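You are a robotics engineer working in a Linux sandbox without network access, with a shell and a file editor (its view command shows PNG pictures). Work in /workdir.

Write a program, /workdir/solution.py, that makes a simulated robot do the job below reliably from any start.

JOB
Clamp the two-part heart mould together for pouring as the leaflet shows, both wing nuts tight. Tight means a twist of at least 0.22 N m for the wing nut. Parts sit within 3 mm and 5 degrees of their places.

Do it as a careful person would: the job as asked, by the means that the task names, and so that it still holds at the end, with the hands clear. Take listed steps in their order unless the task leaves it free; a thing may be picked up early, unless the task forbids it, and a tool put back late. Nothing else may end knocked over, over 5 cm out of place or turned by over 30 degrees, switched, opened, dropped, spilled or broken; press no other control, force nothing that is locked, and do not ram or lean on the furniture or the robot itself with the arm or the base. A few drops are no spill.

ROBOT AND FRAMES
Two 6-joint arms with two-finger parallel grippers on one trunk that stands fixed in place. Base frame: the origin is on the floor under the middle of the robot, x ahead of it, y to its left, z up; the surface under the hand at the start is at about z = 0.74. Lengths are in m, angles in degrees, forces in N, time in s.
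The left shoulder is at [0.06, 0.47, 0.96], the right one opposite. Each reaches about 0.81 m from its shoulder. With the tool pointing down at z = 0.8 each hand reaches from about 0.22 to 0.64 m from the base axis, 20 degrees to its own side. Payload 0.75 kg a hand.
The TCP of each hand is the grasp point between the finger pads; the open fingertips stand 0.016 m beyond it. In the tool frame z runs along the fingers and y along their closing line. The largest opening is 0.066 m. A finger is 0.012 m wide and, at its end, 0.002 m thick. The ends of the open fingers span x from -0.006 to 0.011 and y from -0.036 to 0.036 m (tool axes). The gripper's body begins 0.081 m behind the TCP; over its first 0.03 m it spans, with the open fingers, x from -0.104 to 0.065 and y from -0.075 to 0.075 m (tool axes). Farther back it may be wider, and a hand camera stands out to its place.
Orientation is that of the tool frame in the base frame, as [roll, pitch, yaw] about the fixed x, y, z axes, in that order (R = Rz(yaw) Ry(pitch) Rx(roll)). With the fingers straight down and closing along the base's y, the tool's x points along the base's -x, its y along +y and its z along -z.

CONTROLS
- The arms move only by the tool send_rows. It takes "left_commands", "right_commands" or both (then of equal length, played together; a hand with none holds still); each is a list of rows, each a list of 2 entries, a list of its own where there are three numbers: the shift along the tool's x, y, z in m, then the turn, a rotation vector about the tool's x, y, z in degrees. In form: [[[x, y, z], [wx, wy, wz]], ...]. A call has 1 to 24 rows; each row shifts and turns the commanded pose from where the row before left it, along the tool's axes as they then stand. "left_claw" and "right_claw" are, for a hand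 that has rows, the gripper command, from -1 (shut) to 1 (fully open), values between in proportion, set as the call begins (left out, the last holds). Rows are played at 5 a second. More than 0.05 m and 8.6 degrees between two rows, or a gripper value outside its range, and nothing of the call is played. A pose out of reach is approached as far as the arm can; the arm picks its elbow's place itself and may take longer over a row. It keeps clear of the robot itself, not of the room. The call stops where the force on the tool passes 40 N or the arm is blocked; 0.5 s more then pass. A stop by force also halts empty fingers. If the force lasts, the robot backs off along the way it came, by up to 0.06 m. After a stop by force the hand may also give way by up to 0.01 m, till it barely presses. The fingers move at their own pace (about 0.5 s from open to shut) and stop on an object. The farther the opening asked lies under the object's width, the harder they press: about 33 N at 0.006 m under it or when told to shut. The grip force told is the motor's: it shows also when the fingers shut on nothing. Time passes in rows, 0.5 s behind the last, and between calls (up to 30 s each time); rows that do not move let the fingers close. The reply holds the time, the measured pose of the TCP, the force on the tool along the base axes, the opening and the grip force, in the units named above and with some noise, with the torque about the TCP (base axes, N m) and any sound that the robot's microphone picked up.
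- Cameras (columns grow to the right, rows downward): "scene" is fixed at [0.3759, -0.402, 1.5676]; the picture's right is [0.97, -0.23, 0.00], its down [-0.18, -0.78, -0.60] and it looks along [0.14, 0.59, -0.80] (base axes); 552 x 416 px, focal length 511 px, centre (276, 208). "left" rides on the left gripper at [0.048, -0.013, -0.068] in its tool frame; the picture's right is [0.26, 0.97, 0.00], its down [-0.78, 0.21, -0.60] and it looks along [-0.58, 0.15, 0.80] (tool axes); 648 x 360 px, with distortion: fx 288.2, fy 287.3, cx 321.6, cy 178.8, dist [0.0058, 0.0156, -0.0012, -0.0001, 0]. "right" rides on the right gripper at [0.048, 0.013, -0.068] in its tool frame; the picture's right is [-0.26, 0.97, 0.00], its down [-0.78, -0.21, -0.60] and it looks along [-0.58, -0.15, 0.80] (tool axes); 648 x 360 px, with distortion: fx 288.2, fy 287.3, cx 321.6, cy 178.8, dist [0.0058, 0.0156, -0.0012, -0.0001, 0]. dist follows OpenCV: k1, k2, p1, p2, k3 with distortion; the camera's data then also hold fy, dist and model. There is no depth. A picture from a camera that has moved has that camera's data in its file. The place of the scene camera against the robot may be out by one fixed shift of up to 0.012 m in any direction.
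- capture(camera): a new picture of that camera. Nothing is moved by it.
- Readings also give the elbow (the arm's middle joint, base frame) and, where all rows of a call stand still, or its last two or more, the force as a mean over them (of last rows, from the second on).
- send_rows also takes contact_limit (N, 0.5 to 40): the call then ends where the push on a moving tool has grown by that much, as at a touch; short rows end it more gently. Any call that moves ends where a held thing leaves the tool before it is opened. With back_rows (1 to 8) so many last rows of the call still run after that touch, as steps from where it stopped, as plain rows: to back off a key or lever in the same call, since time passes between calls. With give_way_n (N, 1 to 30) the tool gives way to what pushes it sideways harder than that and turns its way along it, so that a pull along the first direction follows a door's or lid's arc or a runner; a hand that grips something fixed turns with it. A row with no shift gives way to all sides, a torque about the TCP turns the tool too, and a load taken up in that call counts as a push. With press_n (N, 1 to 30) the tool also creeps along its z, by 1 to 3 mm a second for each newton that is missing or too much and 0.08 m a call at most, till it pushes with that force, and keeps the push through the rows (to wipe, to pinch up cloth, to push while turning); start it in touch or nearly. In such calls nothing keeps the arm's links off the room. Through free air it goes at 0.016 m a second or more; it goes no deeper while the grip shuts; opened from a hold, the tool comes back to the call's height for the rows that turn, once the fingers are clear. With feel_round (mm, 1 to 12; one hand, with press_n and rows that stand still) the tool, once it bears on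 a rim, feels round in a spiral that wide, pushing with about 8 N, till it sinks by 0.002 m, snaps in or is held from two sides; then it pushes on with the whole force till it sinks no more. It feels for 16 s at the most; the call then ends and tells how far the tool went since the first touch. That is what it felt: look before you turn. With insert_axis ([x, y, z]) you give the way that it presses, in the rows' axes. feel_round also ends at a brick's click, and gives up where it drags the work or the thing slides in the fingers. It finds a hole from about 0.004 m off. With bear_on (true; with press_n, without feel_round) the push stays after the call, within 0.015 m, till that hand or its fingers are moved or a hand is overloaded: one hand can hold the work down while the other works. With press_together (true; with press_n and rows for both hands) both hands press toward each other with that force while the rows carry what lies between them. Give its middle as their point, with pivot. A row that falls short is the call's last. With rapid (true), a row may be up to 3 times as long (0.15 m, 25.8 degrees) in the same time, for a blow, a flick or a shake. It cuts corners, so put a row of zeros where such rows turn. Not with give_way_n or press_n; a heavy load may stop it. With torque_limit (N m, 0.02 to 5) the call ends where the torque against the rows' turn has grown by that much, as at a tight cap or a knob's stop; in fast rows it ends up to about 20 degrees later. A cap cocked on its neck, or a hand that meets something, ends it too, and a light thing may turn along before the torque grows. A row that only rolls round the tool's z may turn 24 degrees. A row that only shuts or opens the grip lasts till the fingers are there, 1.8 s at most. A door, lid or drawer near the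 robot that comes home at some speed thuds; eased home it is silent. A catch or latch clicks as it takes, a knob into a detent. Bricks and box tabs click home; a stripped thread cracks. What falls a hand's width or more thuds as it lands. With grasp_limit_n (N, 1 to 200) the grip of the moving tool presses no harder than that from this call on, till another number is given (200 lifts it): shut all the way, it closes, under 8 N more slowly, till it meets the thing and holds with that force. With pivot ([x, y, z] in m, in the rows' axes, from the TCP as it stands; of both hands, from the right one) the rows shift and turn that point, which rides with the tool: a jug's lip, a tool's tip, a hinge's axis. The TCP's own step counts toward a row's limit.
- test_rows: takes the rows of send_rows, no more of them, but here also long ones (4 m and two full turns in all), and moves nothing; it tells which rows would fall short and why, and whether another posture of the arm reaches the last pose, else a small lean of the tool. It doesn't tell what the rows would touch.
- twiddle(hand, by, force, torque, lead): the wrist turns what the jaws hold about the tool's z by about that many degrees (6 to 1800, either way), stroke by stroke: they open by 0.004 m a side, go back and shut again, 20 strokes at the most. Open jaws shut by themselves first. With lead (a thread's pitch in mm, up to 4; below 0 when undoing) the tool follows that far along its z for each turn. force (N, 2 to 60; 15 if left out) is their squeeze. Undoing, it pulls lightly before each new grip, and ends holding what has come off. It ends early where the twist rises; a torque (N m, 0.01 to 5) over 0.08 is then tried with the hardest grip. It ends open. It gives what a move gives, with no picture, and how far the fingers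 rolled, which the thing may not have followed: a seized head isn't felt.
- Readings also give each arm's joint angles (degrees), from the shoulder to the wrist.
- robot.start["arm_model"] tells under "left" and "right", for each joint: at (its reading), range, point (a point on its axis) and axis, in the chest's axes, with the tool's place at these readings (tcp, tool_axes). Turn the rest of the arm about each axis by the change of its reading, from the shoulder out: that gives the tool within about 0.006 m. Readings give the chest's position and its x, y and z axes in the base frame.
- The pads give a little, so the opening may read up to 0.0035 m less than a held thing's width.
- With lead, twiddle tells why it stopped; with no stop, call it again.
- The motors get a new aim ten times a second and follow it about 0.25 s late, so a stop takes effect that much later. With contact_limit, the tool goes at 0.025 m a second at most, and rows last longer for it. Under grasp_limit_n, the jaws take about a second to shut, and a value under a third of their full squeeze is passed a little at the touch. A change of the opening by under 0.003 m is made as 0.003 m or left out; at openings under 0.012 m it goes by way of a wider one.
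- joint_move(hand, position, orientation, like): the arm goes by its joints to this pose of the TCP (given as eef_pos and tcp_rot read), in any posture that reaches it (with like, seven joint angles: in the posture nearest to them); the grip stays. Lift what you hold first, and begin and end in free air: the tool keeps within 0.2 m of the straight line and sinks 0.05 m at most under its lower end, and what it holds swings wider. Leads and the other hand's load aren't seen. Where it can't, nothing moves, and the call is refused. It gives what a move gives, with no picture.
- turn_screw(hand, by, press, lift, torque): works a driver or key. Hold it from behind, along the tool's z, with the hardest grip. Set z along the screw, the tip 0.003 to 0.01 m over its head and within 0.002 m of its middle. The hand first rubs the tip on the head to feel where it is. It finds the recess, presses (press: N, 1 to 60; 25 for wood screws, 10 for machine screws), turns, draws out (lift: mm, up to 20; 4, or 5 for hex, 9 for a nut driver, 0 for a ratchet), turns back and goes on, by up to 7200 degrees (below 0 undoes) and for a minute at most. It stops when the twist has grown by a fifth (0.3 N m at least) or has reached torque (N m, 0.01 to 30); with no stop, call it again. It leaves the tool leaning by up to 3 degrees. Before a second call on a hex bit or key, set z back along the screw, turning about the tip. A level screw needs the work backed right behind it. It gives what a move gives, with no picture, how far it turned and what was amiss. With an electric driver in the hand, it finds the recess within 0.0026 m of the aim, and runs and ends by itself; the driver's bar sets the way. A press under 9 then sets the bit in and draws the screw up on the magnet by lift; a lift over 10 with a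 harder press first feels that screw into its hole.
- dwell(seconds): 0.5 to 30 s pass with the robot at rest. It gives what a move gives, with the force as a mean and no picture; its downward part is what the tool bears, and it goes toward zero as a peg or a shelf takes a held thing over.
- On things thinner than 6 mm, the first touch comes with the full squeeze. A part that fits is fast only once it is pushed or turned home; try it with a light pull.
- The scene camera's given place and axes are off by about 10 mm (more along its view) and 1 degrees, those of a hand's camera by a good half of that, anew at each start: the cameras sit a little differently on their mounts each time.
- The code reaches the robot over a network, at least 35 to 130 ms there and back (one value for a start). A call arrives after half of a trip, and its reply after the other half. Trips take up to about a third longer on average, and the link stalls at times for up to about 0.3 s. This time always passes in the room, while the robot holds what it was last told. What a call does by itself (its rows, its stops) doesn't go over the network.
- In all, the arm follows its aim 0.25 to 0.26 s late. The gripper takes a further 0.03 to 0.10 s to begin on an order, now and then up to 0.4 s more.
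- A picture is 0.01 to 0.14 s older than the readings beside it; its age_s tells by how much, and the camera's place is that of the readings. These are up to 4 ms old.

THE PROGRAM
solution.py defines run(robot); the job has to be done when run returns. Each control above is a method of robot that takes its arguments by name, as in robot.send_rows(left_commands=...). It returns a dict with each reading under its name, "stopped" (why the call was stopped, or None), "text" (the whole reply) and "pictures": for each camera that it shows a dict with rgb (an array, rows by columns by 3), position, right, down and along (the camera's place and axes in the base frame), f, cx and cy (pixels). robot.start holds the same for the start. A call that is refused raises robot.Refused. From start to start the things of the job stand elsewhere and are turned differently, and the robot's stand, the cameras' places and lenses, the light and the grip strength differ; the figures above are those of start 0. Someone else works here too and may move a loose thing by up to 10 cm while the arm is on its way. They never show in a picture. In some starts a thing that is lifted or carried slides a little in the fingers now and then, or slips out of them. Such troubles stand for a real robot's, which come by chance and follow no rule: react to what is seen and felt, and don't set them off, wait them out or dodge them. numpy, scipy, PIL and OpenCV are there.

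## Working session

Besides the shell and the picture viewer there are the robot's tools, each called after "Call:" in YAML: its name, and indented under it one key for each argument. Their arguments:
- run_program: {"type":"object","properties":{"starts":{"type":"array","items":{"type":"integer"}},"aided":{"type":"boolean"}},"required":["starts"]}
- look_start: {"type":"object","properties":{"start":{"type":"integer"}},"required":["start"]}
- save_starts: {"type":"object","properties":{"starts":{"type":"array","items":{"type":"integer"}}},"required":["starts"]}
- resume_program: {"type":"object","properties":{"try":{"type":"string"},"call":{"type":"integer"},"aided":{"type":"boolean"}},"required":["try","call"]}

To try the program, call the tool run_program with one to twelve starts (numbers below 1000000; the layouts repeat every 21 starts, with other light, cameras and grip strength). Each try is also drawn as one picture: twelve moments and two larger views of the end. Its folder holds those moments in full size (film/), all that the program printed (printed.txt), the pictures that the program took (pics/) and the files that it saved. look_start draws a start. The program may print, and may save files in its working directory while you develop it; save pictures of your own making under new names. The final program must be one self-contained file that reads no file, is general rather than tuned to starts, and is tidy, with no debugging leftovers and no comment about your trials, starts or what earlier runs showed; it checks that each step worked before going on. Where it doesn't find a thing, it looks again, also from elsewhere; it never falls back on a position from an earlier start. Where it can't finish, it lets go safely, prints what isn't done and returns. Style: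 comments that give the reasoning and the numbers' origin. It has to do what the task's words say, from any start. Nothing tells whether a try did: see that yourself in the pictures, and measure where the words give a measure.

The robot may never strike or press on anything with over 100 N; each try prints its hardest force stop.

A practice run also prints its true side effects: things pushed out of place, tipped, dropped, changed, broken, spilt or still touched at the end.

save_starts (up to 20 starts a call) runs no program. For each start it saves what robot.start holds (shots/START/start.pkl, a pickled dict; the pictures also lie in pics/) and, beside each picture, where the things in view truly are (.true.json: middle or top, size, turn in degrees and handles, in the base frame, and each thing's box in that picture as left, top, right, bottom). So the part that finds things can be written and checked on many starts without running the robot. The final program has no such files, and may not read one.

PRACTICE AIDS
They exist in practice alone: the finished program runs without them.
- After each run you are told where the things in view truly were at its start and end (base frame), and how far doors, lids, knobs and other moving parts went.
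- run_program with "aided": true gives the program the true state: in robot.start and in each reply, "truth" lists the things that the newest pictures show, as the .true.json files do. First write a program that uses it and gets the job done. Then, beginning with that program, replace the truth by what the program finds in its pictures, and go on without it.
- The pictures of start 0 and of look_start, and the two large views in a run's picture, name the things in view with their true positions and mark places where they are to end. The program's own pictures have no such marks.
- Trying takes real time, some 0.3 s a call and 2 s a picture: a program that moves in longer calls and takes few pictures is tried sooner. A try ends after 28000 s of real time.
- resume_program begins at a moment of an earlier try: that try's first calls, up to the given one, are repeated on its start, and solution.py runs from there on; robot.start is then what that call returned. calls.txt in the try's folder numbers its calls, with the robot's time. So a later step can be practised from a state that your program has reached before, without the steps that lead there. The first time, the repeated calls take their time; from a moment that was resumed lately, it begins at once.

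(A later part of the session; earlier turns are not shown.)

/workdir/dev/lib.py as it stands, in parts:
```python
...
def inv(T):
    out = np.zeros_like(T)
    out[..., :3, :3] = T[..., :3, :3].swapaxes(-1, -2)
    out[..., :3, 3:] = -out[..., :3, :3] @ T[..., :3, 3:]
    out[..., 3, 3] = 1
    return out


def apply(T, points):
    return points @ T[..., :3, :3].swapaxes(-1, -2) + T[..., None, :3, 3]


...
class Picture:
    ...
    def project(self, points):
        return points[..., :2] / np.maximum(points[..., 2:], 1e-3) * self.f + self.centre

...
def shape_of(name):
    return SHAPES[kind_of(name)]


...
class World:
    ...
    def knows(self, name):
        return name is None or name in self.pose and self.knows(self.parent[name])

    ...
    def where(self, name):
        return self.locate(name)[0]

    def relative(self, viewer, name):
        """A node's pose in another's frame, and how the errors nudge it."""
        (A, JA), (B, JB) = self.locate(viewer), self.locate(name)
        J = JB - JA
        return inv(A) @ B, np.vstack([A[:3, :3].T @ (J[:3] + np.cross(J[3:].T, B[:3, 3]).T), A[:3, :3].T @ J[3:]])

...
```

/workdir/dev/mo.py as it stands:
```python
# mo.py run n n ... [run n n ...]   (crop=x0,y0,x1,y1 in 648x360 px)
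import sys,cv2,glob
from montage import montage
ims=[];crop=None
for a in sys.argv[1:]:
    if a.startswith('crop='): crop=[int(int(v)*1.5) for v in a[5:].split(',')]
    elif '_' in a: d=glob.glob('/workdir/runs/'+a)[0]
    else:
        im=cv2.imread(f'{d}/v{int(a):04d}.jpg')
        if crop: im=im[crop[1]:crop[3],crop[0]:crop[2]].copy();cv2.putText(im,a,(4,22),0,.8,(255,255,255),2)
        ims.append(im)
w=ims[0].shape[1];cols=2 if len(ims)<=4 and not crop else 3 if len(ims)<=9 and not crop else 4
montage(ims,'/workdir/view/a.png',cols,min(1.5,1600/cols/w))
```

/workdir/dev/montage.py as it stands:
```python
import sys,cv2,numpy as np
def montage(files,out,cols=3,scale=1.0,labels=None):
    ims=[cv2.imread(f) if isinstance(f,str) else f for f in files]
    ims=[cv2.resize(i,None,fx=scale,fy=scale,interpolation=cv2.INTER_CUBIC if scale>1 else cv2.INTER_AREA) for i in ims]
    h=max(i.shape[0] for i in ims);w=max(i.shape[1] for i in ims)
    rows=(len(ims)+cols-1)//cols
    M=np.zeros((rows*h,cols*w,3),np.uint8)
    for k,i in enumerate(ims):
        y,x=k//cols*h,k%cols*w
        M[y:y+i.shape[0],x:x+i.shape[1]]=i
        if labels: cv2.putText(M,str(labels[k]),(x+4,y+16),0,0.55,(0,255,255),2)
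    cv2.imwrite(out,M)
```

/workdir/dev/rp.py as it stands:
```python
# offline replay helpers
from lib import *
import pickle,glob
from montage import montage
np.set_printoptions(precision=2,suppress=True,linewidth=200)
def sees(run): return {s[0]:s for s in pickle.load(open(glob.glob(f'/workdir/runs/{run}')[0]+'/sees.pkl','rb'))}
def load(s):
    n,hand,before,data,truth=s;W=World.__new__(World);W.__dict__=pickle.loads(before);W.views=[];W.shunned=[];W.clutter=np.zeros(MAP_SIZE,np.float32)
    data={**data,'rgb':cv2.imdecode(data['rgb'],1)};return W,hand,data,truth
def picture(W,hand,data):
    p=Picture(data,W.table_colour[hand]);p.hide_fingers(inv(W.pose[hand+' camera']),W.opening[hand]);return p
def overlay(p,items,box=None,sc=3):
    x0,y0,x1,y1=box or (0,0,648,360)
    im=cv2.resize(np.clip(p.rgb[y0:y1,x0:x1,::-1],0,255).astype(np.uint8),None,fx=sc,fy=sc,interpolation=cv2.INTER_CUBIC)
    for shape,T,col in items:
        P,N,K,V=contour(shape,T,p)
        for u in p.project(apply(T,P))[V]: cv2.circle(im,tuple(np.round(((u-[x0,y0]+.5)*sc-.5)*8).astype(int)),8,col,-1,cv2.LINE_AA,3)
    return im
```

```bash
cd /workdir/dev; sed -n '/ 111 route/,/ 126 TROUBLE/p' ../runs/034_start0/out.txt | cut -c1-200; sed -n '/ 174 route/,/ 188 route/p' ../runs/034_start5/out.txt | cut -c1-200; sed -n '/  20 route/,/  34 route/p' ../runs/034_start0/out.txt | cut -c1-200; sed -n '/ 131 route/,/ 150 /p' ../runs/034_start18/out.txt | cut -c1-200 | head -20
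```

```text
 111 route pin 1 left 0.4 False [-1. -0. 40.] 10.0
 111 travel 1 0.012
 113 travel 1 0.012
 116   see l pink:0.66/64[ 5.5 -0.6 -0.2 -0.   0.2] pin 1!:0.15/70
 116 TROUBLE pin 1 does not show
 118 travel 1 0.012
 122   see l pin 1:0.55/65[ 2.4 -4.   0.   0.   0. ]
 122 route pin 1 left 0.4 False [ 4.  0. 39.] 5.0
 123 travel 1 0.012
 126   see l pin 1!:0.00/67
 126 TROUBLE pin 1 does not show
 174 route blue right 1.8 False [-1.  0. 24.] 15.0
 174 travel 1 0.012
 175 travel 1 0.012
 178   see r pink:0.98/98[ 3.5 -5.3  0.4 -0.4  0. ]
 179 travel 1 0.012
 182   see r blue!:0.10/156
 182 TROUBLE blue does not show
 184 travel 1 0.012
 185 travel 1 0.012
 188   see l pink!:0.00/32 blue:0.90/211[ 4.4 -3.5  0.1 -0.9  0. ]
 188 route blue right 1.8 False [-1.  0. 24.] 15.0
  20 route pink left 0.1 False [ 3.  0. 24.] 0.0
  20 travel 1 0.012
  23   see l base:0.87/128[ 3.2 -1.9  0.2  0.1  0.1] pink:0.92/137[ 3.3 -2.1  0.1 -0.4  0. ]
  23 travel 1 0.012
  26   see l base:0.90/40[ 3.4 -2.1  0.2  0.1  0.1] pink:0.98/168[ 3.7 -2.2  0.2 -0.5  0. ]
  26 travel 1 0.012
  29   see l base!:0.98/13 pink!:0.00/170
  29 TROUBLE pink does not show
  31 travel 1 0.012
  34   see l base:0.82/88[ 3.6 -1.8  0.1  0.   0. ] pink:0.86/168[ 2.5 -1.5  0.   0.1  0. ]
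  34 route pink left 0.1 False [ 3.  0. 24.] 0.0
 131 route pin 1 left 0.0 False [-3. -0. 40.] 0.0
 131 travel 1 0.012
 133 travel 1 0.012
 136   see l pink:0.60/97[-2.3  2.9 -0.1 -0.   0.1] pin 1!:0.27/64
 136 TROUBLE pin 1 does not show
 138 travel 1 0.012
 142   see l base!:0.43/66 pink:0.78/158[-2.3  2.9 -0.  -0.   0.2] bar:0.82/85 block:0.95/115 pin 2:0.94/29 nut 2:0.97/57
 142 travel 1 0.012
 143 travel 1 0.012
 147   see r base!:0.60/20 pink:0.45/38[-2.3  3.  -0.  -0.   0.2] bar:0.85/29 block:0.97/128 funnel:0.88/130 pin 2:0.90/17 nut 1:0.97/38 nut 2:0.95/27
 147 travel 1 0.012
 150   see r bar:0.83/180 block:0.98/153 funnel:0.94/141 pin 2:0.99/19 nut 2:0.95/20
```

```bash
cd /workdir/dev; OMP_NUM_THREADS=1 python3 mo.py 034_start0 29 116 126 034_start5 178 182 188 034_start18 136 142 171
```

```text
(no output)
```

View /workdir/view/a.png

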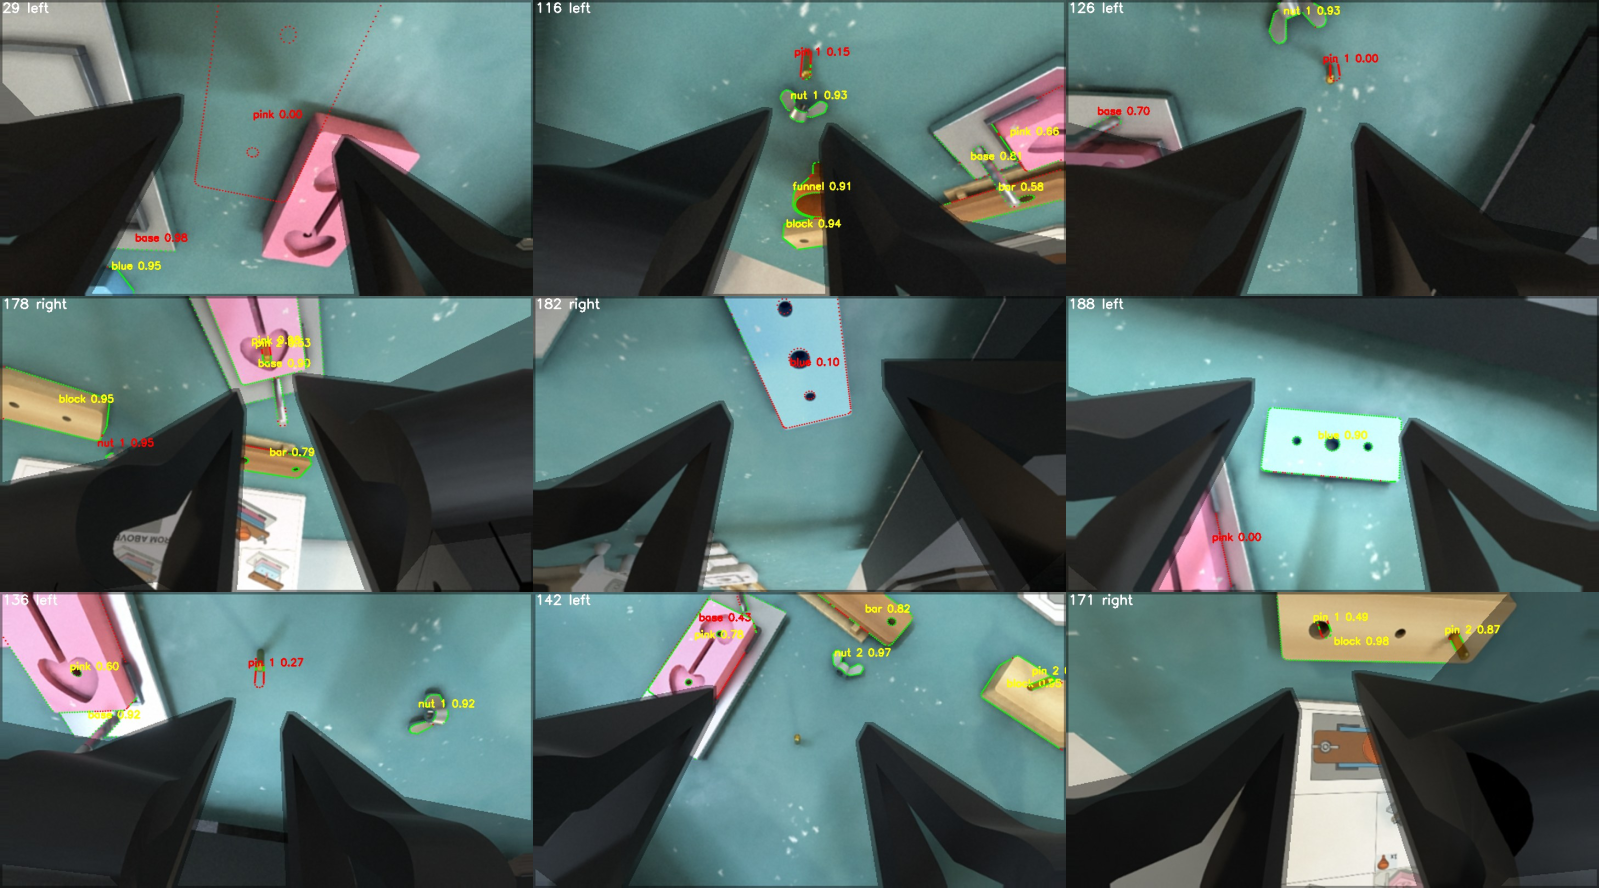

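```bash
cd /workdir/dev; cat > pz.py <<'EOF'
# pz.py name run:n ...  zoomed crops round a thing w/ colour map
from rp import *
import sys
name=sys.argv[1];ims=[];cache={}
half=int(sys.argv[2])
for a in sys.argv[3:]:
    run,ns=a.split(':');S=cache.setdefault(run,None) or sees(run);cache[run]=S
    for n in ns.split(','):
        W,hand,data,truth=load(S[int(n)]);p=picture(W,hand,data)
        T=W.relative(hand+' camera',name)[0] if W.knows(name) else inv(W.where(hand+' camera'))@W.last[name]
        u=p.project(apply(T,shape_of(name).middle[None]))[0].round().astype(int)
        pad=lambda im:cv2.copyMakeBorder(im,300,300,300,300,cv2.BORDER_CONSTANT)[u[1]+300-half:u[1]+300+half,u[0]+300-half:u[0]+300+half]
        a1=cv2.resize(pad(np.clip(p.rgb[...,::-1],0,255).astype(np.uint8)),(260,260),interpolation=cv2.INTER_CUBIC)
        a2=cv2.resize(pad(cv2.cvtColor((p.colours[shape_of(name).colour]*255).astype(np.uint8),cv2.COLOR_GRAY2BGR)),(260,260),interpolation=cv2.INTER_NEAREST)
        cv2.putText(a1,f'{run[-2:]}:{n}',(2,14),0,.5,(255,255,255),1);ims.append(np.hstack([a1,a2]))
montage(ims,'/workdir/view/a.png',3,1)
EOF
grep -n "pin 1" ../runs/034_start0/out.txt | sed -n 8,30p | cut -c1-160; OMP_NUM_THREADS=1 python3 pz.py "pin 1" 32 034_start0:111,116,122,126,136,146 034_start18:131,136,142 034_start9:153,158,179
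```

```text
59:  84   see r pin 1:0.85/55[ 4.2 -2.4  0.   0.   0.1]
65:  97   see r pin 1^:0.97/22[ 4.3 -2.   0.2  0.   0. ]
68: 101   see r pin 1!^:0.00/22
71: 111   see r pin 1:0.49/75[ 2.5 -4.   0.   0.   0. ]
72: 111 route pin 1 left 0.4 False [-1. -0. 40.] 10.0
75: 116   see l pink:0.66/64[ 5.5 -0.6 -0.2 -0.   0.2] pin 1!:0.15/70
76: 116 TROUBLE pin 1 does not show
78: 122   see l pin 1:0.55/65[ 2.4 -4.   0.   0.   0. ]
79: 122 route pin 1 left 0.4 False [ 4.  0. 39.] 5.0
81: 126   see l pin 1!:0.00/67
82: 126 TROUBLE pin 1 does not show
84: 132   see l pin 1:0.55/65[ 2.4 -4.1  0.   0.   0. ]
85: 132 route pin 1 left 0.4 False [ 4.  0. 39.] 5.0
87: 136   see l pin 1!:0.00/67
88: 136 TROUBLE pin 1 does not show
90: 142   see l pin 1:0.55/65[ 2.4 -4.1  0.   0.   0. ]
91: 142 route pin 1 left 0.4 False [ 4.  0. 39.] 5.0
93: 146   see l pin 1!:0.00/67
94: 146 TROUBLE pin 1 does not show
96: 152   see l pin 1:0.57/65[ 2.4 -4.1  0.   0.   0. ]
97: 152 route pin 1 left 0.4 False [ 4.  0. 39.] 5.0
99: 156   upset pin 1
100: 156   see l pin 1:0.46/65[5.1 1.4 0.  0.  0. ]Traceback (most recent call last):
  File "/workdir/dev/pz.py", line 9, in <module>
    W,hand,data,truth=load(S[int(n)]);p=picture(W,hand,data)
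                           ~^^^^^^^^
KeyError: 158
```

```bash
cd /workdir/dev; grep -n "see.*pin 1" ../runs/034_start9/out.txt | cut -c1-160 | head -24;  OMP_NUM_THREADS=1 python3 pz.py "pin 1" 32 034_start0:97,101,111,116,122,126 034_start18:131,136,142 034_start9:140,153,179
```

```text
4:   4   see r base:0.87/195 block:0.99/94 pin 1:0.86/17 pin 2:0.83/17 nut 1:0.93/30 nut 2:0.85/28
6:   7   see r base:0.64/64 block:0.99/158 pin 1:0.99/19 pin 2:0.97/19 nut 1:0.94/41 bar:0.80/187 funnel:0.95/145
8:  10   see r base:0.87/164 bar!:0.37/28 block:0.99/127 funnel:0.94/121 pin 1:0.95/20 pin 2:0.97/19
13:  17   see l bar:0.88/220 block:0.98/137 funnel:0.92/46 pin 1:0.92/17 pin 2:0.87/18 nut 1:0.84/37 nut 2:0.91/52 pink:1.00/155
64:  96   see r pink!:0.00/21 pin 1:0.93/51[-1.3  1.1  0.   0.   5. ]
66:  99   see r pin 1:0.87/60[-1.8  0.5  1.1  0.   3.1]
72: 113   see r pin 1^:0.95/24[-4.  -0.3  1.2  0.   2.8]
76: 117   see r pink:0.75/75[-3.5  0.7 -0.1  0.3  0.1] pin 1^:0.84/21[ 0.2  1.2  1.9  0.  -4.4]
78: 120   see r pink:0.79/74[-3.5  0.7 -0.   0.3  0. ] pin 1^:0.96/16[ 0.1  1.6 -2.   0.   0.3]
95: 140   see r pink:0.95/72[-2.6  0.8  0.   0.3  0.1] pin 1!^:0.00/10
97: 146   see r pink:0.71/143[-2.6  0.8  0.1  0.3  0.1] pin 1!:0.33/36
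99: 150   see r pink:0.95/130[-2.7  0.7  0.1  0.3  0.1] pin 1!:0.33/33
102: 153   see r pink:0.86/206[-2.7  0.7  0.2  0.4  0.1] pin 1:0.81/31[-13.9   0.3  -1.4   0.  -72.8]
106: 157   see r pink:0.69/173[-2.8  0.7  0.2  0.4  0. ] pin 1:0.78/34[-13.9   0.1  -0.8   0.  -72.7]
108: 160   see r pink:0.51/127[-2.8  0.7  0.2  0.4  0. ] pin 1:0.57/44[-13.9   0.   -0.6   0.  -72.8]
116: 175   see r pink:0.79/127[-2.8  0.7  0.2  0.4  0. ] pin 1:0.57/31[-16.2   1.9  -0.7   0.  -74.1]
120: 179   see r pink:0.86/159[-2.8  0.7  0.2  0.4  0.1] pin 1:0.66/35[-10.8  -1.   -1.    0.  -74.9]
122: 182   see r pink:0.72/138[-2.7  0.8  0.2  0.4  0.2] pin 1!:0.11/23
126: 188   see r pink:0.94/128[-2.7  0.7  0.3  0.4  0.1] pin 1:0.89/31[ -8.6   0.2  -2.    0.  -70.1]
130: 192   see r pink:0.83/156[-2.7  0.8  0.3  0.4  0.1] pin 1:0.57/37[ -1.7  -0.8  -0.9   0.  -65.4]
134: 198   see r pink:0.96/137[-2.8  0.7  0.3  0.4  0.1] pin 1:0.90/29[  3.4   0.1  -2.5   0.  -56.4]
138: 202   see r pink:0.69/158[-2.8  0.7  0.3  0.4  0.2] pin 1:0.88/34[  0.8   0.3  -0.4   0.  -58.6]
140: 205   see r pink:0.76/107[-2.8  0.7  0.4  0.4  0.2] pin 1:0.54/30[ -2.5  -0.1  -5.    0.  -58.2]
147: 218   see r pink:0.76/106[-2.8 -1.3  0.3 -0.6  0.2] pin 1^:0.63/57[  2.1   0.8  -6.2   0.  -40.5]
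```

View /workdir/view/a.png

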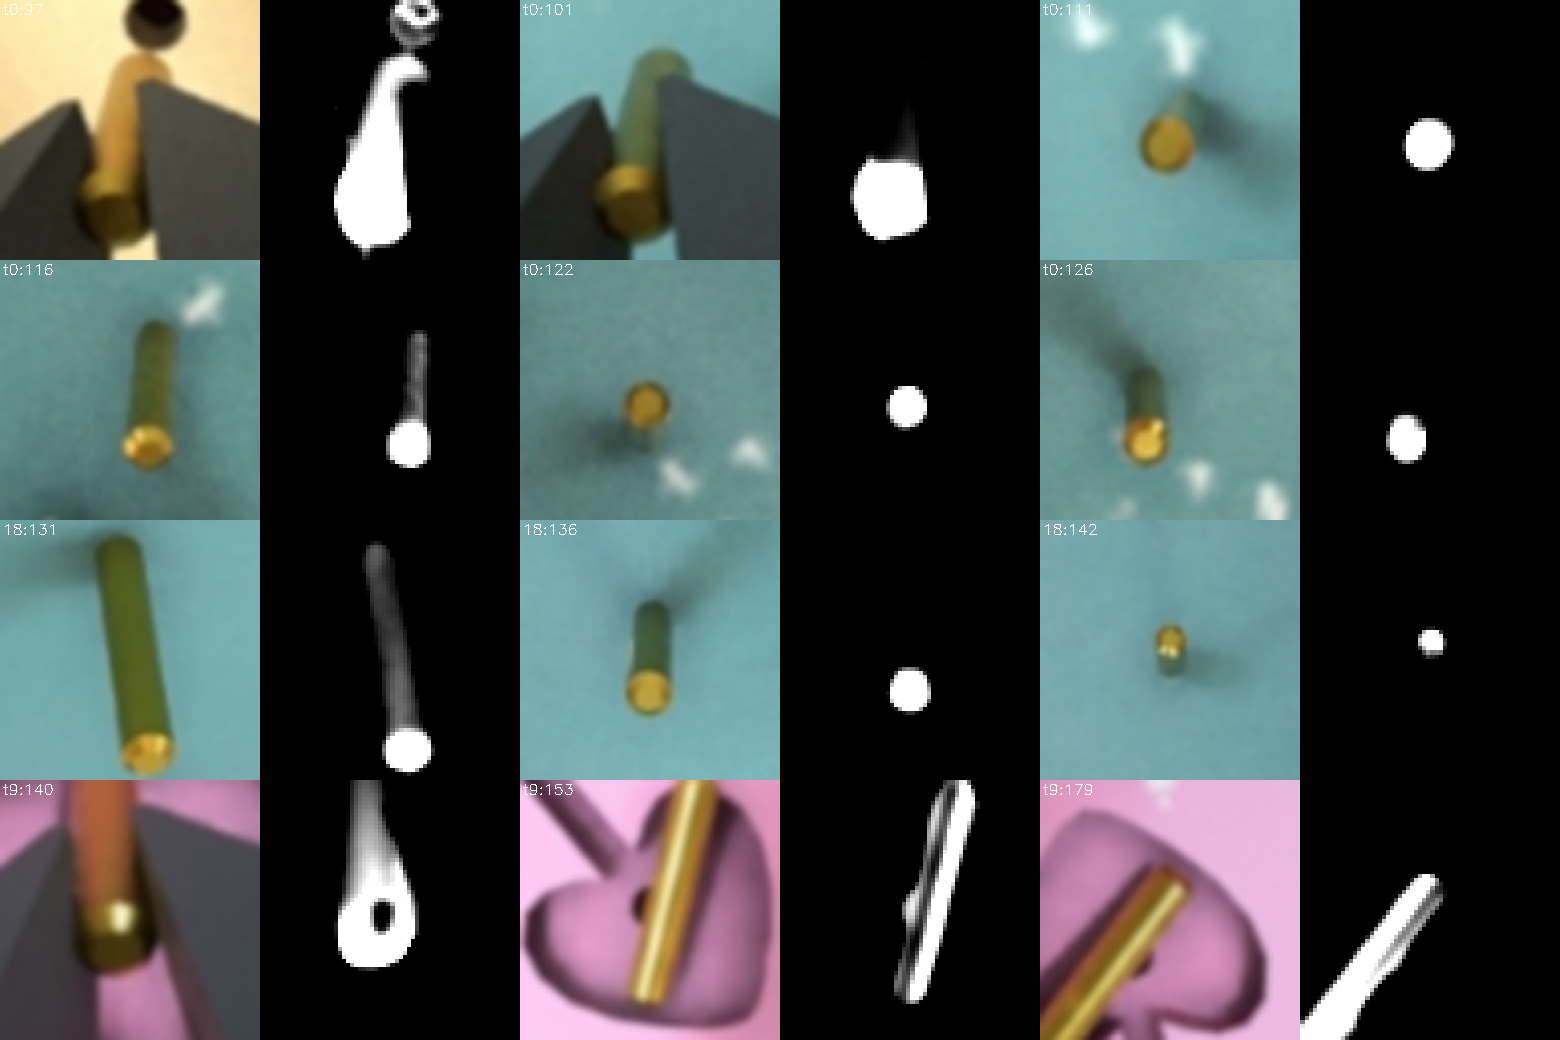

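```bash
cd /workdir/dev; sed -n '/  92 route/,/ 153 placed/p' ../runs/034_start9/out.txt | cut -c1-220; sed -n '/ 104 route/,/ 152 placed/p' ../runs/034_start12/out.txt | cut -c1-220;  OMP_NUM_THREADS=1 python3 mo.py crop=230,20,420,220 034_start9 96 99 113 117 120 140 $(ls ../runs/034_start12/v01[1-4]* | sed 's/.*v0//;s/.jpg//' | head -6 | sed '1s/^/034_start12 /')
```

```text
  92 route pin 1 right 2.5 False [ 7.  0. 38.] 20.0
  93 travel 1 0.012
  96   upset pin 1
  96   see r pink!:0.00/21 pin 1:0.93/51[-1.3  1.1  0.   0.   5. ]
  96 travel 1 0.012
  99   see r pin 1:0.87/60[-1.8  0.5  1.1  0.   3.1]
 100   advance [(0.7, 0.5, 1.3)]
 101   align [1.3, 0.7]
 104   advance [(-3.5, -0.2, 10.8), (-1.4, 1.3, 5.6), (1.4, 1.0, 1.0)]
 107   align [2.0, 1.5, 1.4, 0.8]
 108 width 0.0047
 113   see r pin 1^:0.95/24[-4.  -0.3  1.2  0.   2.8]
 113 destination [ 0.35 -0.12  0.76] True
 113 travel 2 0.012
 117   upset pin 1
 117   see r pink:0.75/75[-3.5  0.7 -0.1  0.3  0.1] pin 1^:0.84/21[ 0.2  1.2  1.9  0.  -4.4]
 118   advance [(-0.1, 0.5, 0.0)]
 120   see r pink:0.79/74[-3.5  0.7 -0.   0.3  0. ] pin 1^:0.96/16[ 0.1  1.6 -2.   0.   0.3]
 120   advance []
 120   align [0.7]
 124   advance [(0.2, -0.5, 12.6), (0.3, 1.3, 10.6), (0.1, 1.1, 8.2), (0.1, 1.1, 8.1)]
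 125   feel [-0.41  0.37] [-1.07 -0.23  8.19] 0.5
 126   feel [ 0.07 -0.77] [-1.16 -0.39  8.09] 1.2
 127   feel [0.58 0.76] [-0.7   0.2   7.66] 2.1
 128   feel [-1.08 -0.19] [-3.06 -1.73  8.02] 0.6
 129   feel [ 1.04 -0.66] [-1.25 -2.11  6.77] 2.1
 130   advance [(0.2, -1.8, 6.3)]
 131   feel [-0.35  1.3 ] [-1.92  3.28  6.7 ] 0.8
 132   feel [-0.67 -1.29] [-3.09  2.06  6.62] 3.1
 133   feel [1.46 0.53] [0.08 2.24 4.7 ] 3.5
 134   advance [(0.4, 2.4, 4.6)]
 135   feel [-1.53  0.63] [-4.61 -0.66  5.41] 1.6
 136   feel [ 0.74 -1.58] [-0.94 -0.29  3.11] 2.7
 137   advance [(-0.1, 0.2, 2.9)]
 140   see r pink:0.95/72[-2.6  0.8  0.   0.3  0.1] pin 1!^:0.00/10
 140 left 2.9 proud 3.0
 146   see r pink:0.71/143[-2.6  0.8  0.1  0.3  0.1] pin 1!:0.33/36
 146 travel 1 0.012
 150   see r pink:0.95/130[-2.7  0.7  0.1  0.3  0.1] pin 1!:0.33/33
 150 travel 1 0.012
 153   upset pin 1
 153   see r pink:0.86/206[-2.7  0.7  0.2  0.4  0.1] pin 1:0.81/31[-13.9   0.3  -1.4   0.  -72.8]
 153 placed? pin 1 False [-4.52  3.88 -1.5  -4.49 -4.29  1.63]
 104 route pin 2 right 1.0 False [-0. -0. 40.] 15.0
 104 travel 1 0.012
 107   see r pin 2:0.83/45[ 2.7 -1.7 -0.   0.   0.1]
 107 travel 1 0.012
 110   see r pin 2:0.85/57[ 2.7 -1.7 -0.   0.   0. ]
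 111   advance [(0.2, 0.3, -0.1)]
 111   align [0.4]
 114   advance [(-2.4, -0.4, 8.4), (-1.0, 0.2, 2.4), (-0.0, 0.6, -0.2)]
 114   align [0.6]
 115 width 0.0047
 120   see r pin 2^:0.97/59[ 2.1 -1.5  0.1  0.   0.6]
 120 destination [0.42 0.01 0.76] True
 120 travel 1 0.012
 123   see r pink:0.74/139[ 1.8 -1.1  0.2 -0.5  0.2] pin 2!^:0.29/58
 124   advance [(-0.2, 0.4, 0.1)]
 126   see r pink:0.58/122[ 1.8 -1.1  0.2 -0.5  0.1] bar!:0.36/44 pin 2!^:0.31/58
 127   advance [(0.3, 0.5, 1.1)]
 127   align [0.6]
 130   advance [(1.5, 0.6, 11.8), (1.4, 0.4, 11.0), (1.4, 0.5, 10.9)]
 131   feel [-0.41  0.37] [ 0.63 -0.31 10.59] 1.6
 132   feel [ 0.07 -0.77] [ 0.48 -0.47 10.39] 1.9
 133   feel [0.58 0.76] [ 1.06  0.34 10.39] 2.1
 134   feel [-1.08 -0.19] [-0.37 -0.98  9.81] 2.4
 135   feel [ 1.04 -0.66] [1.45 0.75 9.7 ] 2.0
 136   feel [-0.35  1.3 ] [0.5  0.14 9.51] 2.7
 137   feel [-0.67 -1.29] [-3.89 -3.74  6.74] 0.3
 139   advance [(-0.4, 0.4, 3.9), (-0.1, 0.4, 0.8)]
 142   see r pink!:0.19/132
 142 left 0.8 proud 0.4
 148   see r pink:0.62/144[ 1.6 -2.   0.3  0.5  0.2] pin 2!:0.41/39
 148 travel 1 0.012
 149 travel 1 0.012
 152   upset pin 2
 152   see l pink:0.90/209[ 1.7 -1.9  0.2  0.3  0.2] pin 2:0.92/33[ 3.8 -0.6 -0.3  0.   5.4]
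 152 placed? pin 2 False [-2.39 -2.81 -0.44 -3.48  3.89 -0.78]
```

View /workdir/view/a.png

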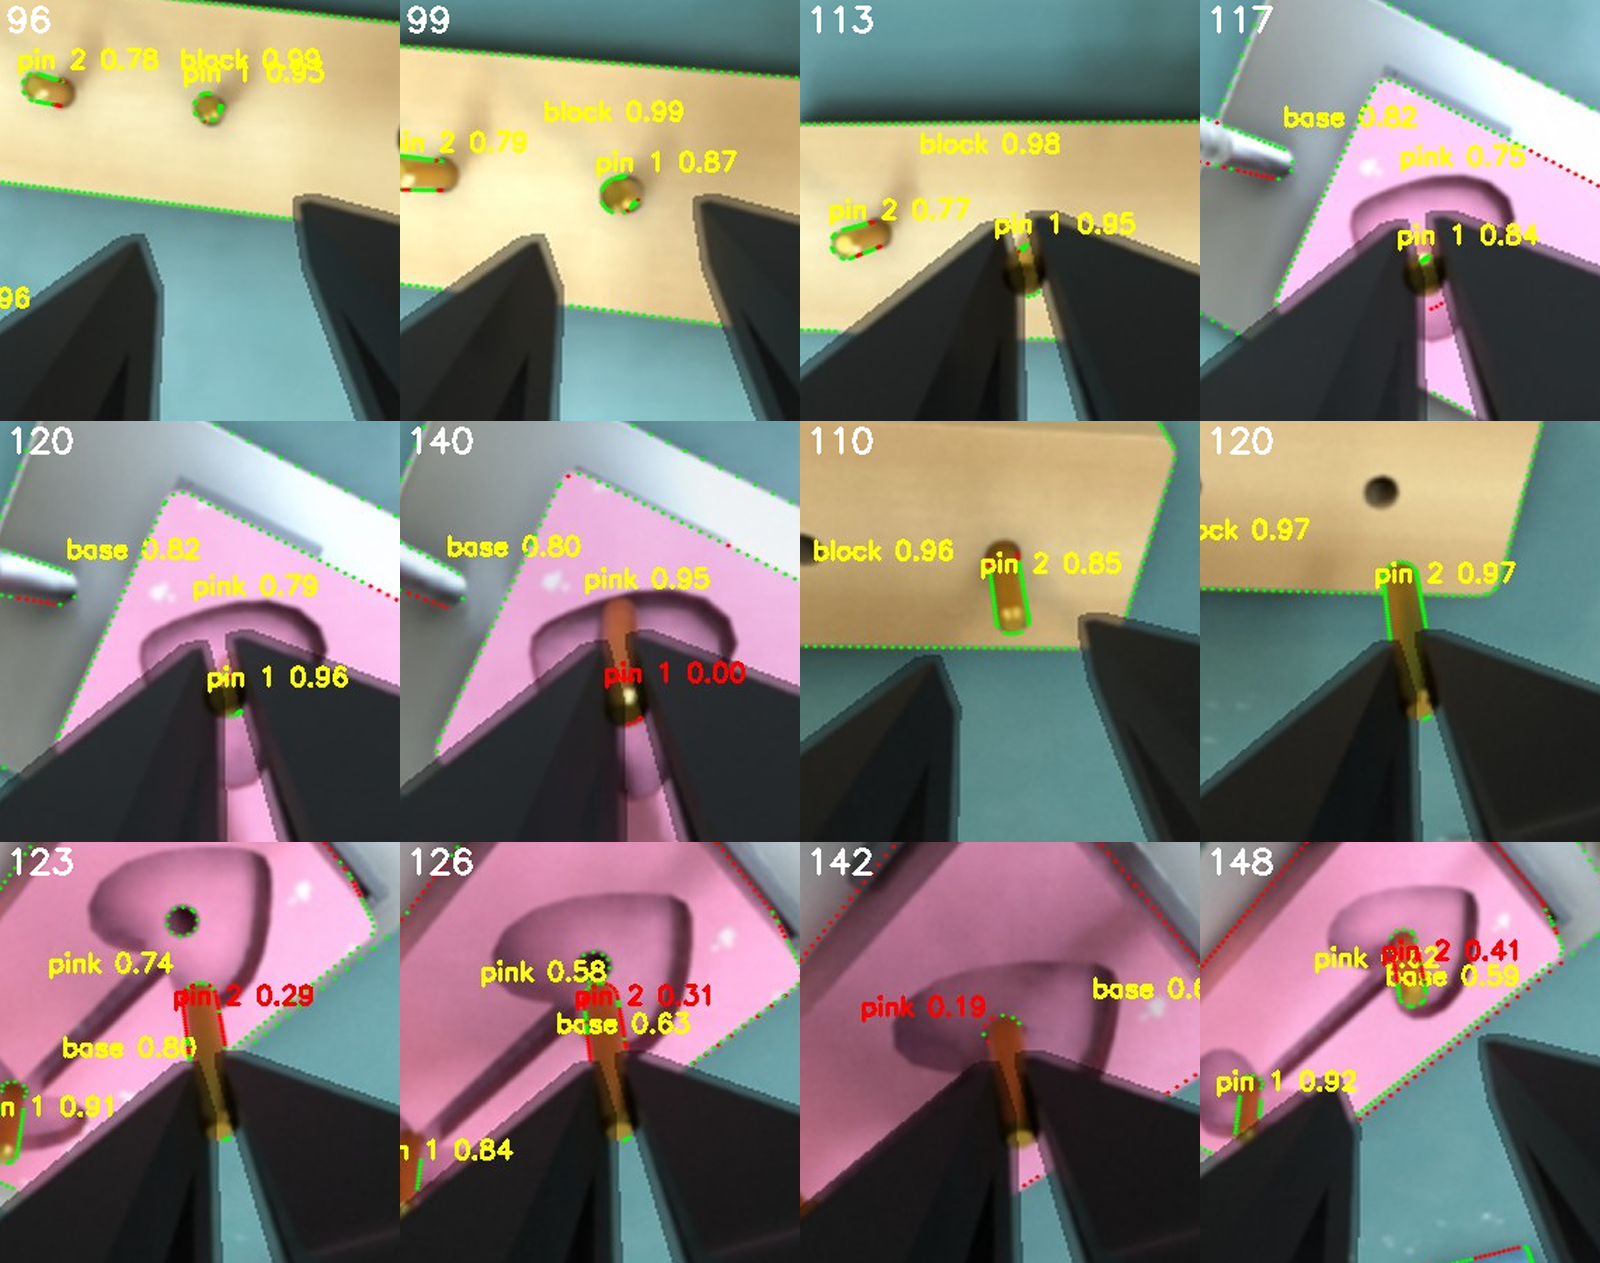

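```bash
cd /workdir/dev; cat > ins.py <<'EOF'
import sys,glob,re
for d in sorted(glob.glob(f'/workdir/runs/{sys.argv[1]}_start*'),key=lambda d:int(d.split('start')[1])):
    name=None;feel=0;adv=[]
    for l in open(d+'/out.txt'):
        m=re.match(r' *\d+ route (\w+(?: \d)?) (\w)\w+ (\S+) \w+ (\[.*\]) (\S+)',l)
        if m: name=m.group(1);info=m.group(2,4,5)
        if ' destination' in l: feel=0;adv=[]
        if '  feel' in l: feel+=1
        if '  advance' in l and not feel: adv=l.split('advance')[1].strip()
        if re.match(r' *\d+ left ',l) and name.startswith(sys.argv[2]):
            print(d.split('start')[1],l.strip(),name,*info,'feel',feel,str(adv).replace(', ',',')[:110]);feel=0
EOF
python3 ins.py 034 pin
```

```text
0 70 left 1.7 proud 1.6 pink l [ 3.  0. 24.] 0.0 feel 0 [(-0.5,-0.6,6.1),(-0.9,-1.1,3.0),(-0.1,-1.5,2.1),(0.3,-1.2,1.7)]
1 54 left 1.8 proud 1.7 pink l [ 3.  0. 24.] 0.0 feel 0 [(0.4,0.3,5.3),(0.1,-0.9,2.3),(0.5,-1.3,1.8)]
1 97 left 2.6 proud 2.2 pin 1 r [ 5.  0. 39.] 10.0 feel 1 [(0.6,0.9,12.6),(0.7,1.3,12.4)]
1 147 left 10.1 proud 8.2 pin 2 r [-1. -0. 40.] 10.0 feel 14 [(1.1,1.9,13.1),(1.8,2.8,12.7)]
1 167 left 0.9 proud -1.3 pin 2 r [-1. -0. 40.] 10.0 feel 5 [(0.1,0.1,7.2),(0.5,1.2,7.3)]
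2 61 left 1.4 proud 2.0 pink l [ 9.  0. 23.] 20.0 feel 0 [(-0.3,-1.0,4.7),(0.4,-1.1,1.6),(0.5,-1.2,1.4)]
2 105 left 0.6 proud 0.6 pin 1 r [ 6.  0. 38.] 15.0 feel 0 [(-0.1,0.5,10.5),(-0.4,0.6,7.5),(-0.1,0.6,4.3),(-0.3,1.4,1.1),(0.5,1.6,0.6)]
2 149 left 0.2 proud -0.1 pin 2 r [ 1. -0. 40.] 20.0 feel 0 [(1.1,1.3,9.5),(0.9,1.0,7.5),(0.7,1.0,5.5),(0.1,0.5,1.5),(0.1,0.3,0.2)]
3 105 left 1.5 proud 2.9 pink r [11.  0. 22.] 30.0 feel 1 [(0.9,0.4,5.6),(0.8,0.5,5.5)]
3 118 left 2.0 proud 3.0 pink r [11.  0. 22.] 30.0 feel 0 [(0.7,0.5,1.9),(0.7,0.5,2.0)]
3 132 left 1.3 proud 2.2 pink r [11.  0. 22.] 30.0 feel 0 [(0.3,0.1,1.9),(0.7,0.4,1.3)]
3 177 left 0.1 proud -0.2 pin 1 r [ 1. -0. 40.] 20.0 feel 1 [(1.6,1.2,10.5)]
3 232 left 0.6 proud 0.6 pin 2 r [ 9.  0. 36.] 35.0 feel 14 [(0.3,0.9,11.2),(0.1,0.6,10.0),(0.4,1.0,9.9)]
5 58 left 1.7 proud 1.9 pink l [ 5.  0. 24.] 5.0 feel 0 [(0.7,-0.3,1.8),(0.7,-0.2,1.7)]
5 99 left -0.9 proud -1.2 pin 1 r [-0. -0. 40.] 15.0 feel 1 [(0.2,0.1,10.1),(0.6,0.7,8.3),(1.3,2.0,7.9)]
5 138 left -0.4 proud -0.2 pin 2 r [ 1. -0. 40.] 20.0 feel 1 [(0.3,0.6,10.0),(0.4,0.7,9.5)]
6 69 left 3.1 proud 3.9 pink l [ 7.  0. 23.] 15.0 feel 14 [(-0.6,-0.2,4.5),(0.7,-1.8,2.9),(0.7,-1.8,2.8)]
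6 81 left 1.8 proud 2.0 pink l [ 7.  0. 23.] 15.0 feel 0 [(-0.7,-0.2,2.6),(-0.0,-0.8,1.8),(0.1,-0.8,1.8)]
6 124 left 0.1 proud 0.2 pin 1 r [ 6.  0. 38.] 15.0 feel 0 [(-0.6,-0.5,10.6),(0.6,0.5,7.9),(0.2,0.5,5.0),(0.5,0.6,2.1),(0.5,0.7,0.1)]
6 165 left 0.6 proud 1.0 pin 2 r [ 6.  0. 38.] 15.0 feel 1 [(1.0,0.6,11.1),(1.0,0.6,10.9)]
8 57 left 1.2 proud 1.7 pink l [ 9.  0. 23.] 20.0 feel 0 [(0.1,-0.4,1.4),(0.1,-0.4,1.2)]
8 103 left -0.0 proud -0.1 pin 1 r [ 1. -0. 40.] 20.0 feel 0 [(0.5,-0.4,9.6),(1.5,0.8,9.0),(0.5,0.3,6.2),(-0.1,-0.3,2.9),(0.5,0.0,-0.0)]
8 141 left -0.3 proud -0.1 pin 2 r [-0. -0. 40.] 15.0 feel 0 [(-0.0,0.1,9.3),(0.7,0.2,6.4),(0.4,-0.6,2.2),(0.5,-0.6,-0.3)]
9 86 left 1.3 proud 1.5 pink r [ 6.  0. 24.] 10.0 feel 0 [(-0.1,-0.0,6.6),(0.2,0.1,4.1),(0.4,-0.1,1.4),(0.4,-0.1,1.3)]
9 140 left 2.9 proud 3.0 pin 1 r [ 7.  0. 38.] 20.0 feel 10 [(0.2,-0.5,12.6),(0.3,1.3,10.6),(0.1,1.1,8.2),(0.1,1.1,8.1)]
9 245 left 9.4 proud 8.4 pin 1 r [ 4.  0. 39.] 5.0 feel 14 [(0.2,-0.1,12.1),(0.5,0.1,12.0)]
9 277 left 5.2 proud 4.9 pin 1 r [ 4.  0. 39.] 5.0 feel 14 [(0.3,-0.5,10.7),(0.3,-0.6,9.4),(0.4,-0.5,9.2)]
9 299 left 2.2 proud 2.4 pin 1 r [ 4.  0. 39.] 5.0 feel 4 [(0.3,-0.2,6.5),(-0.3,0.0,3.9),(-0.2,-0.1,3.8)]
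9 395 left 2.7 proud 3.3 pin 1 r [-1. -0. 40.] 10.0 feel 12 [(0.2,-0.1,9.5),(0.2,0.4,7.5),(-0.4,1.0,7.0)]
9 439 left 0.4 proud 0.5 pin 2 r [ 3. -0. 40.] 30.0 feel 1 [(0.3,0.9,11.1),(0.5,1.1,10.8)]
10 53 left 1.9 proud 2.1 pink l [ 3.  0. 24.] 0.0 feel 0 [(-0.4,1.1,2.6),(0.2,0.5,1.9),(0.3,0.4,1.9)]
10 94 left -0.2 proud -0.0 pin 1 r [-0. -0. 40.] 15.0 feel 0 [(-1.2,-1.1,10.5),(1.5,2.7,9.3),(0.3,0.5,6.9),(0.5,0.6,4.3),(0.3,0.3,1.1),(0.5,0.3,-0.2)]
10 136 left 0.2 proud 0.5 pin 2 r [-0. -0. 40.] 15.0 feel 0 [(0.3,0.5,6.6),(0.5,0.6,3.8),(0.4,0.8,1.4),(0.6,1.1,0.2)]
12 54 left 2.0 proud 2.1 pink l [ 9.  0. 23.] 20.0 feel 0 [(0.7,1.7,3.5),(1.7,-0.1,1.7),(1.6,-0.2,2.0)]
12 98 left 0.5 proud 0.4 pin 1 r [ 1. -0. 40.] 20.0 feel 0 [(1.2,1.4,12.3),(-0.2,-0.1,9.7),(0.7,1.5,6.4),(0.4,1.5,5.4),(0.2,1.1,2.3),(-0.6,0.8,0.5)]
12 142 left 0.8 proud 0.4 pin 2 r [-0. -0. 40.] 15.0 feel 7 [(1.5,0.6,11.8),(1.4,0.4,11.0),(1.4,0.5,10.9)]
12 198 left 2.6 proud 2.6 pin 2 l [ 6.  0. 38.] 15.0 feel 6 [(0.3,-0.4,8.9),(1.8,-2.1,9.1)]
18 89 left 0.7 proud 1.7 pink l [ 3.  0. 24.] 0.0 feel 0 [(-0.3,-0.1,4.6),(-0.3,-0.2,0.7)]
20 58 left 1.6 proud 2.2 pink l [ 3.  0. 24.] 0.0 feel 0 [(-0.1,0.1,2.8),(0.3,-0.8,1.7),(0.4,-0.9,1.6)]
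20 102 left -0.5 proud -0.0 pin 1 r [ 1. -0. 40.] 20.0 feel 0 [(0.7,0.8,12.7),(0.3,0.5,9.8),(0.6,0.5,7.0),(-0.2,-0.4,3.1),(0.1,0.2,-0.5)]
20 157 left 1.4 proud 0.9 pin 2 r [ 9.  0. 36.] 35.0 feel 1 [(0.6,1.7,11.4),(1.0,2.0,11.4)]
```

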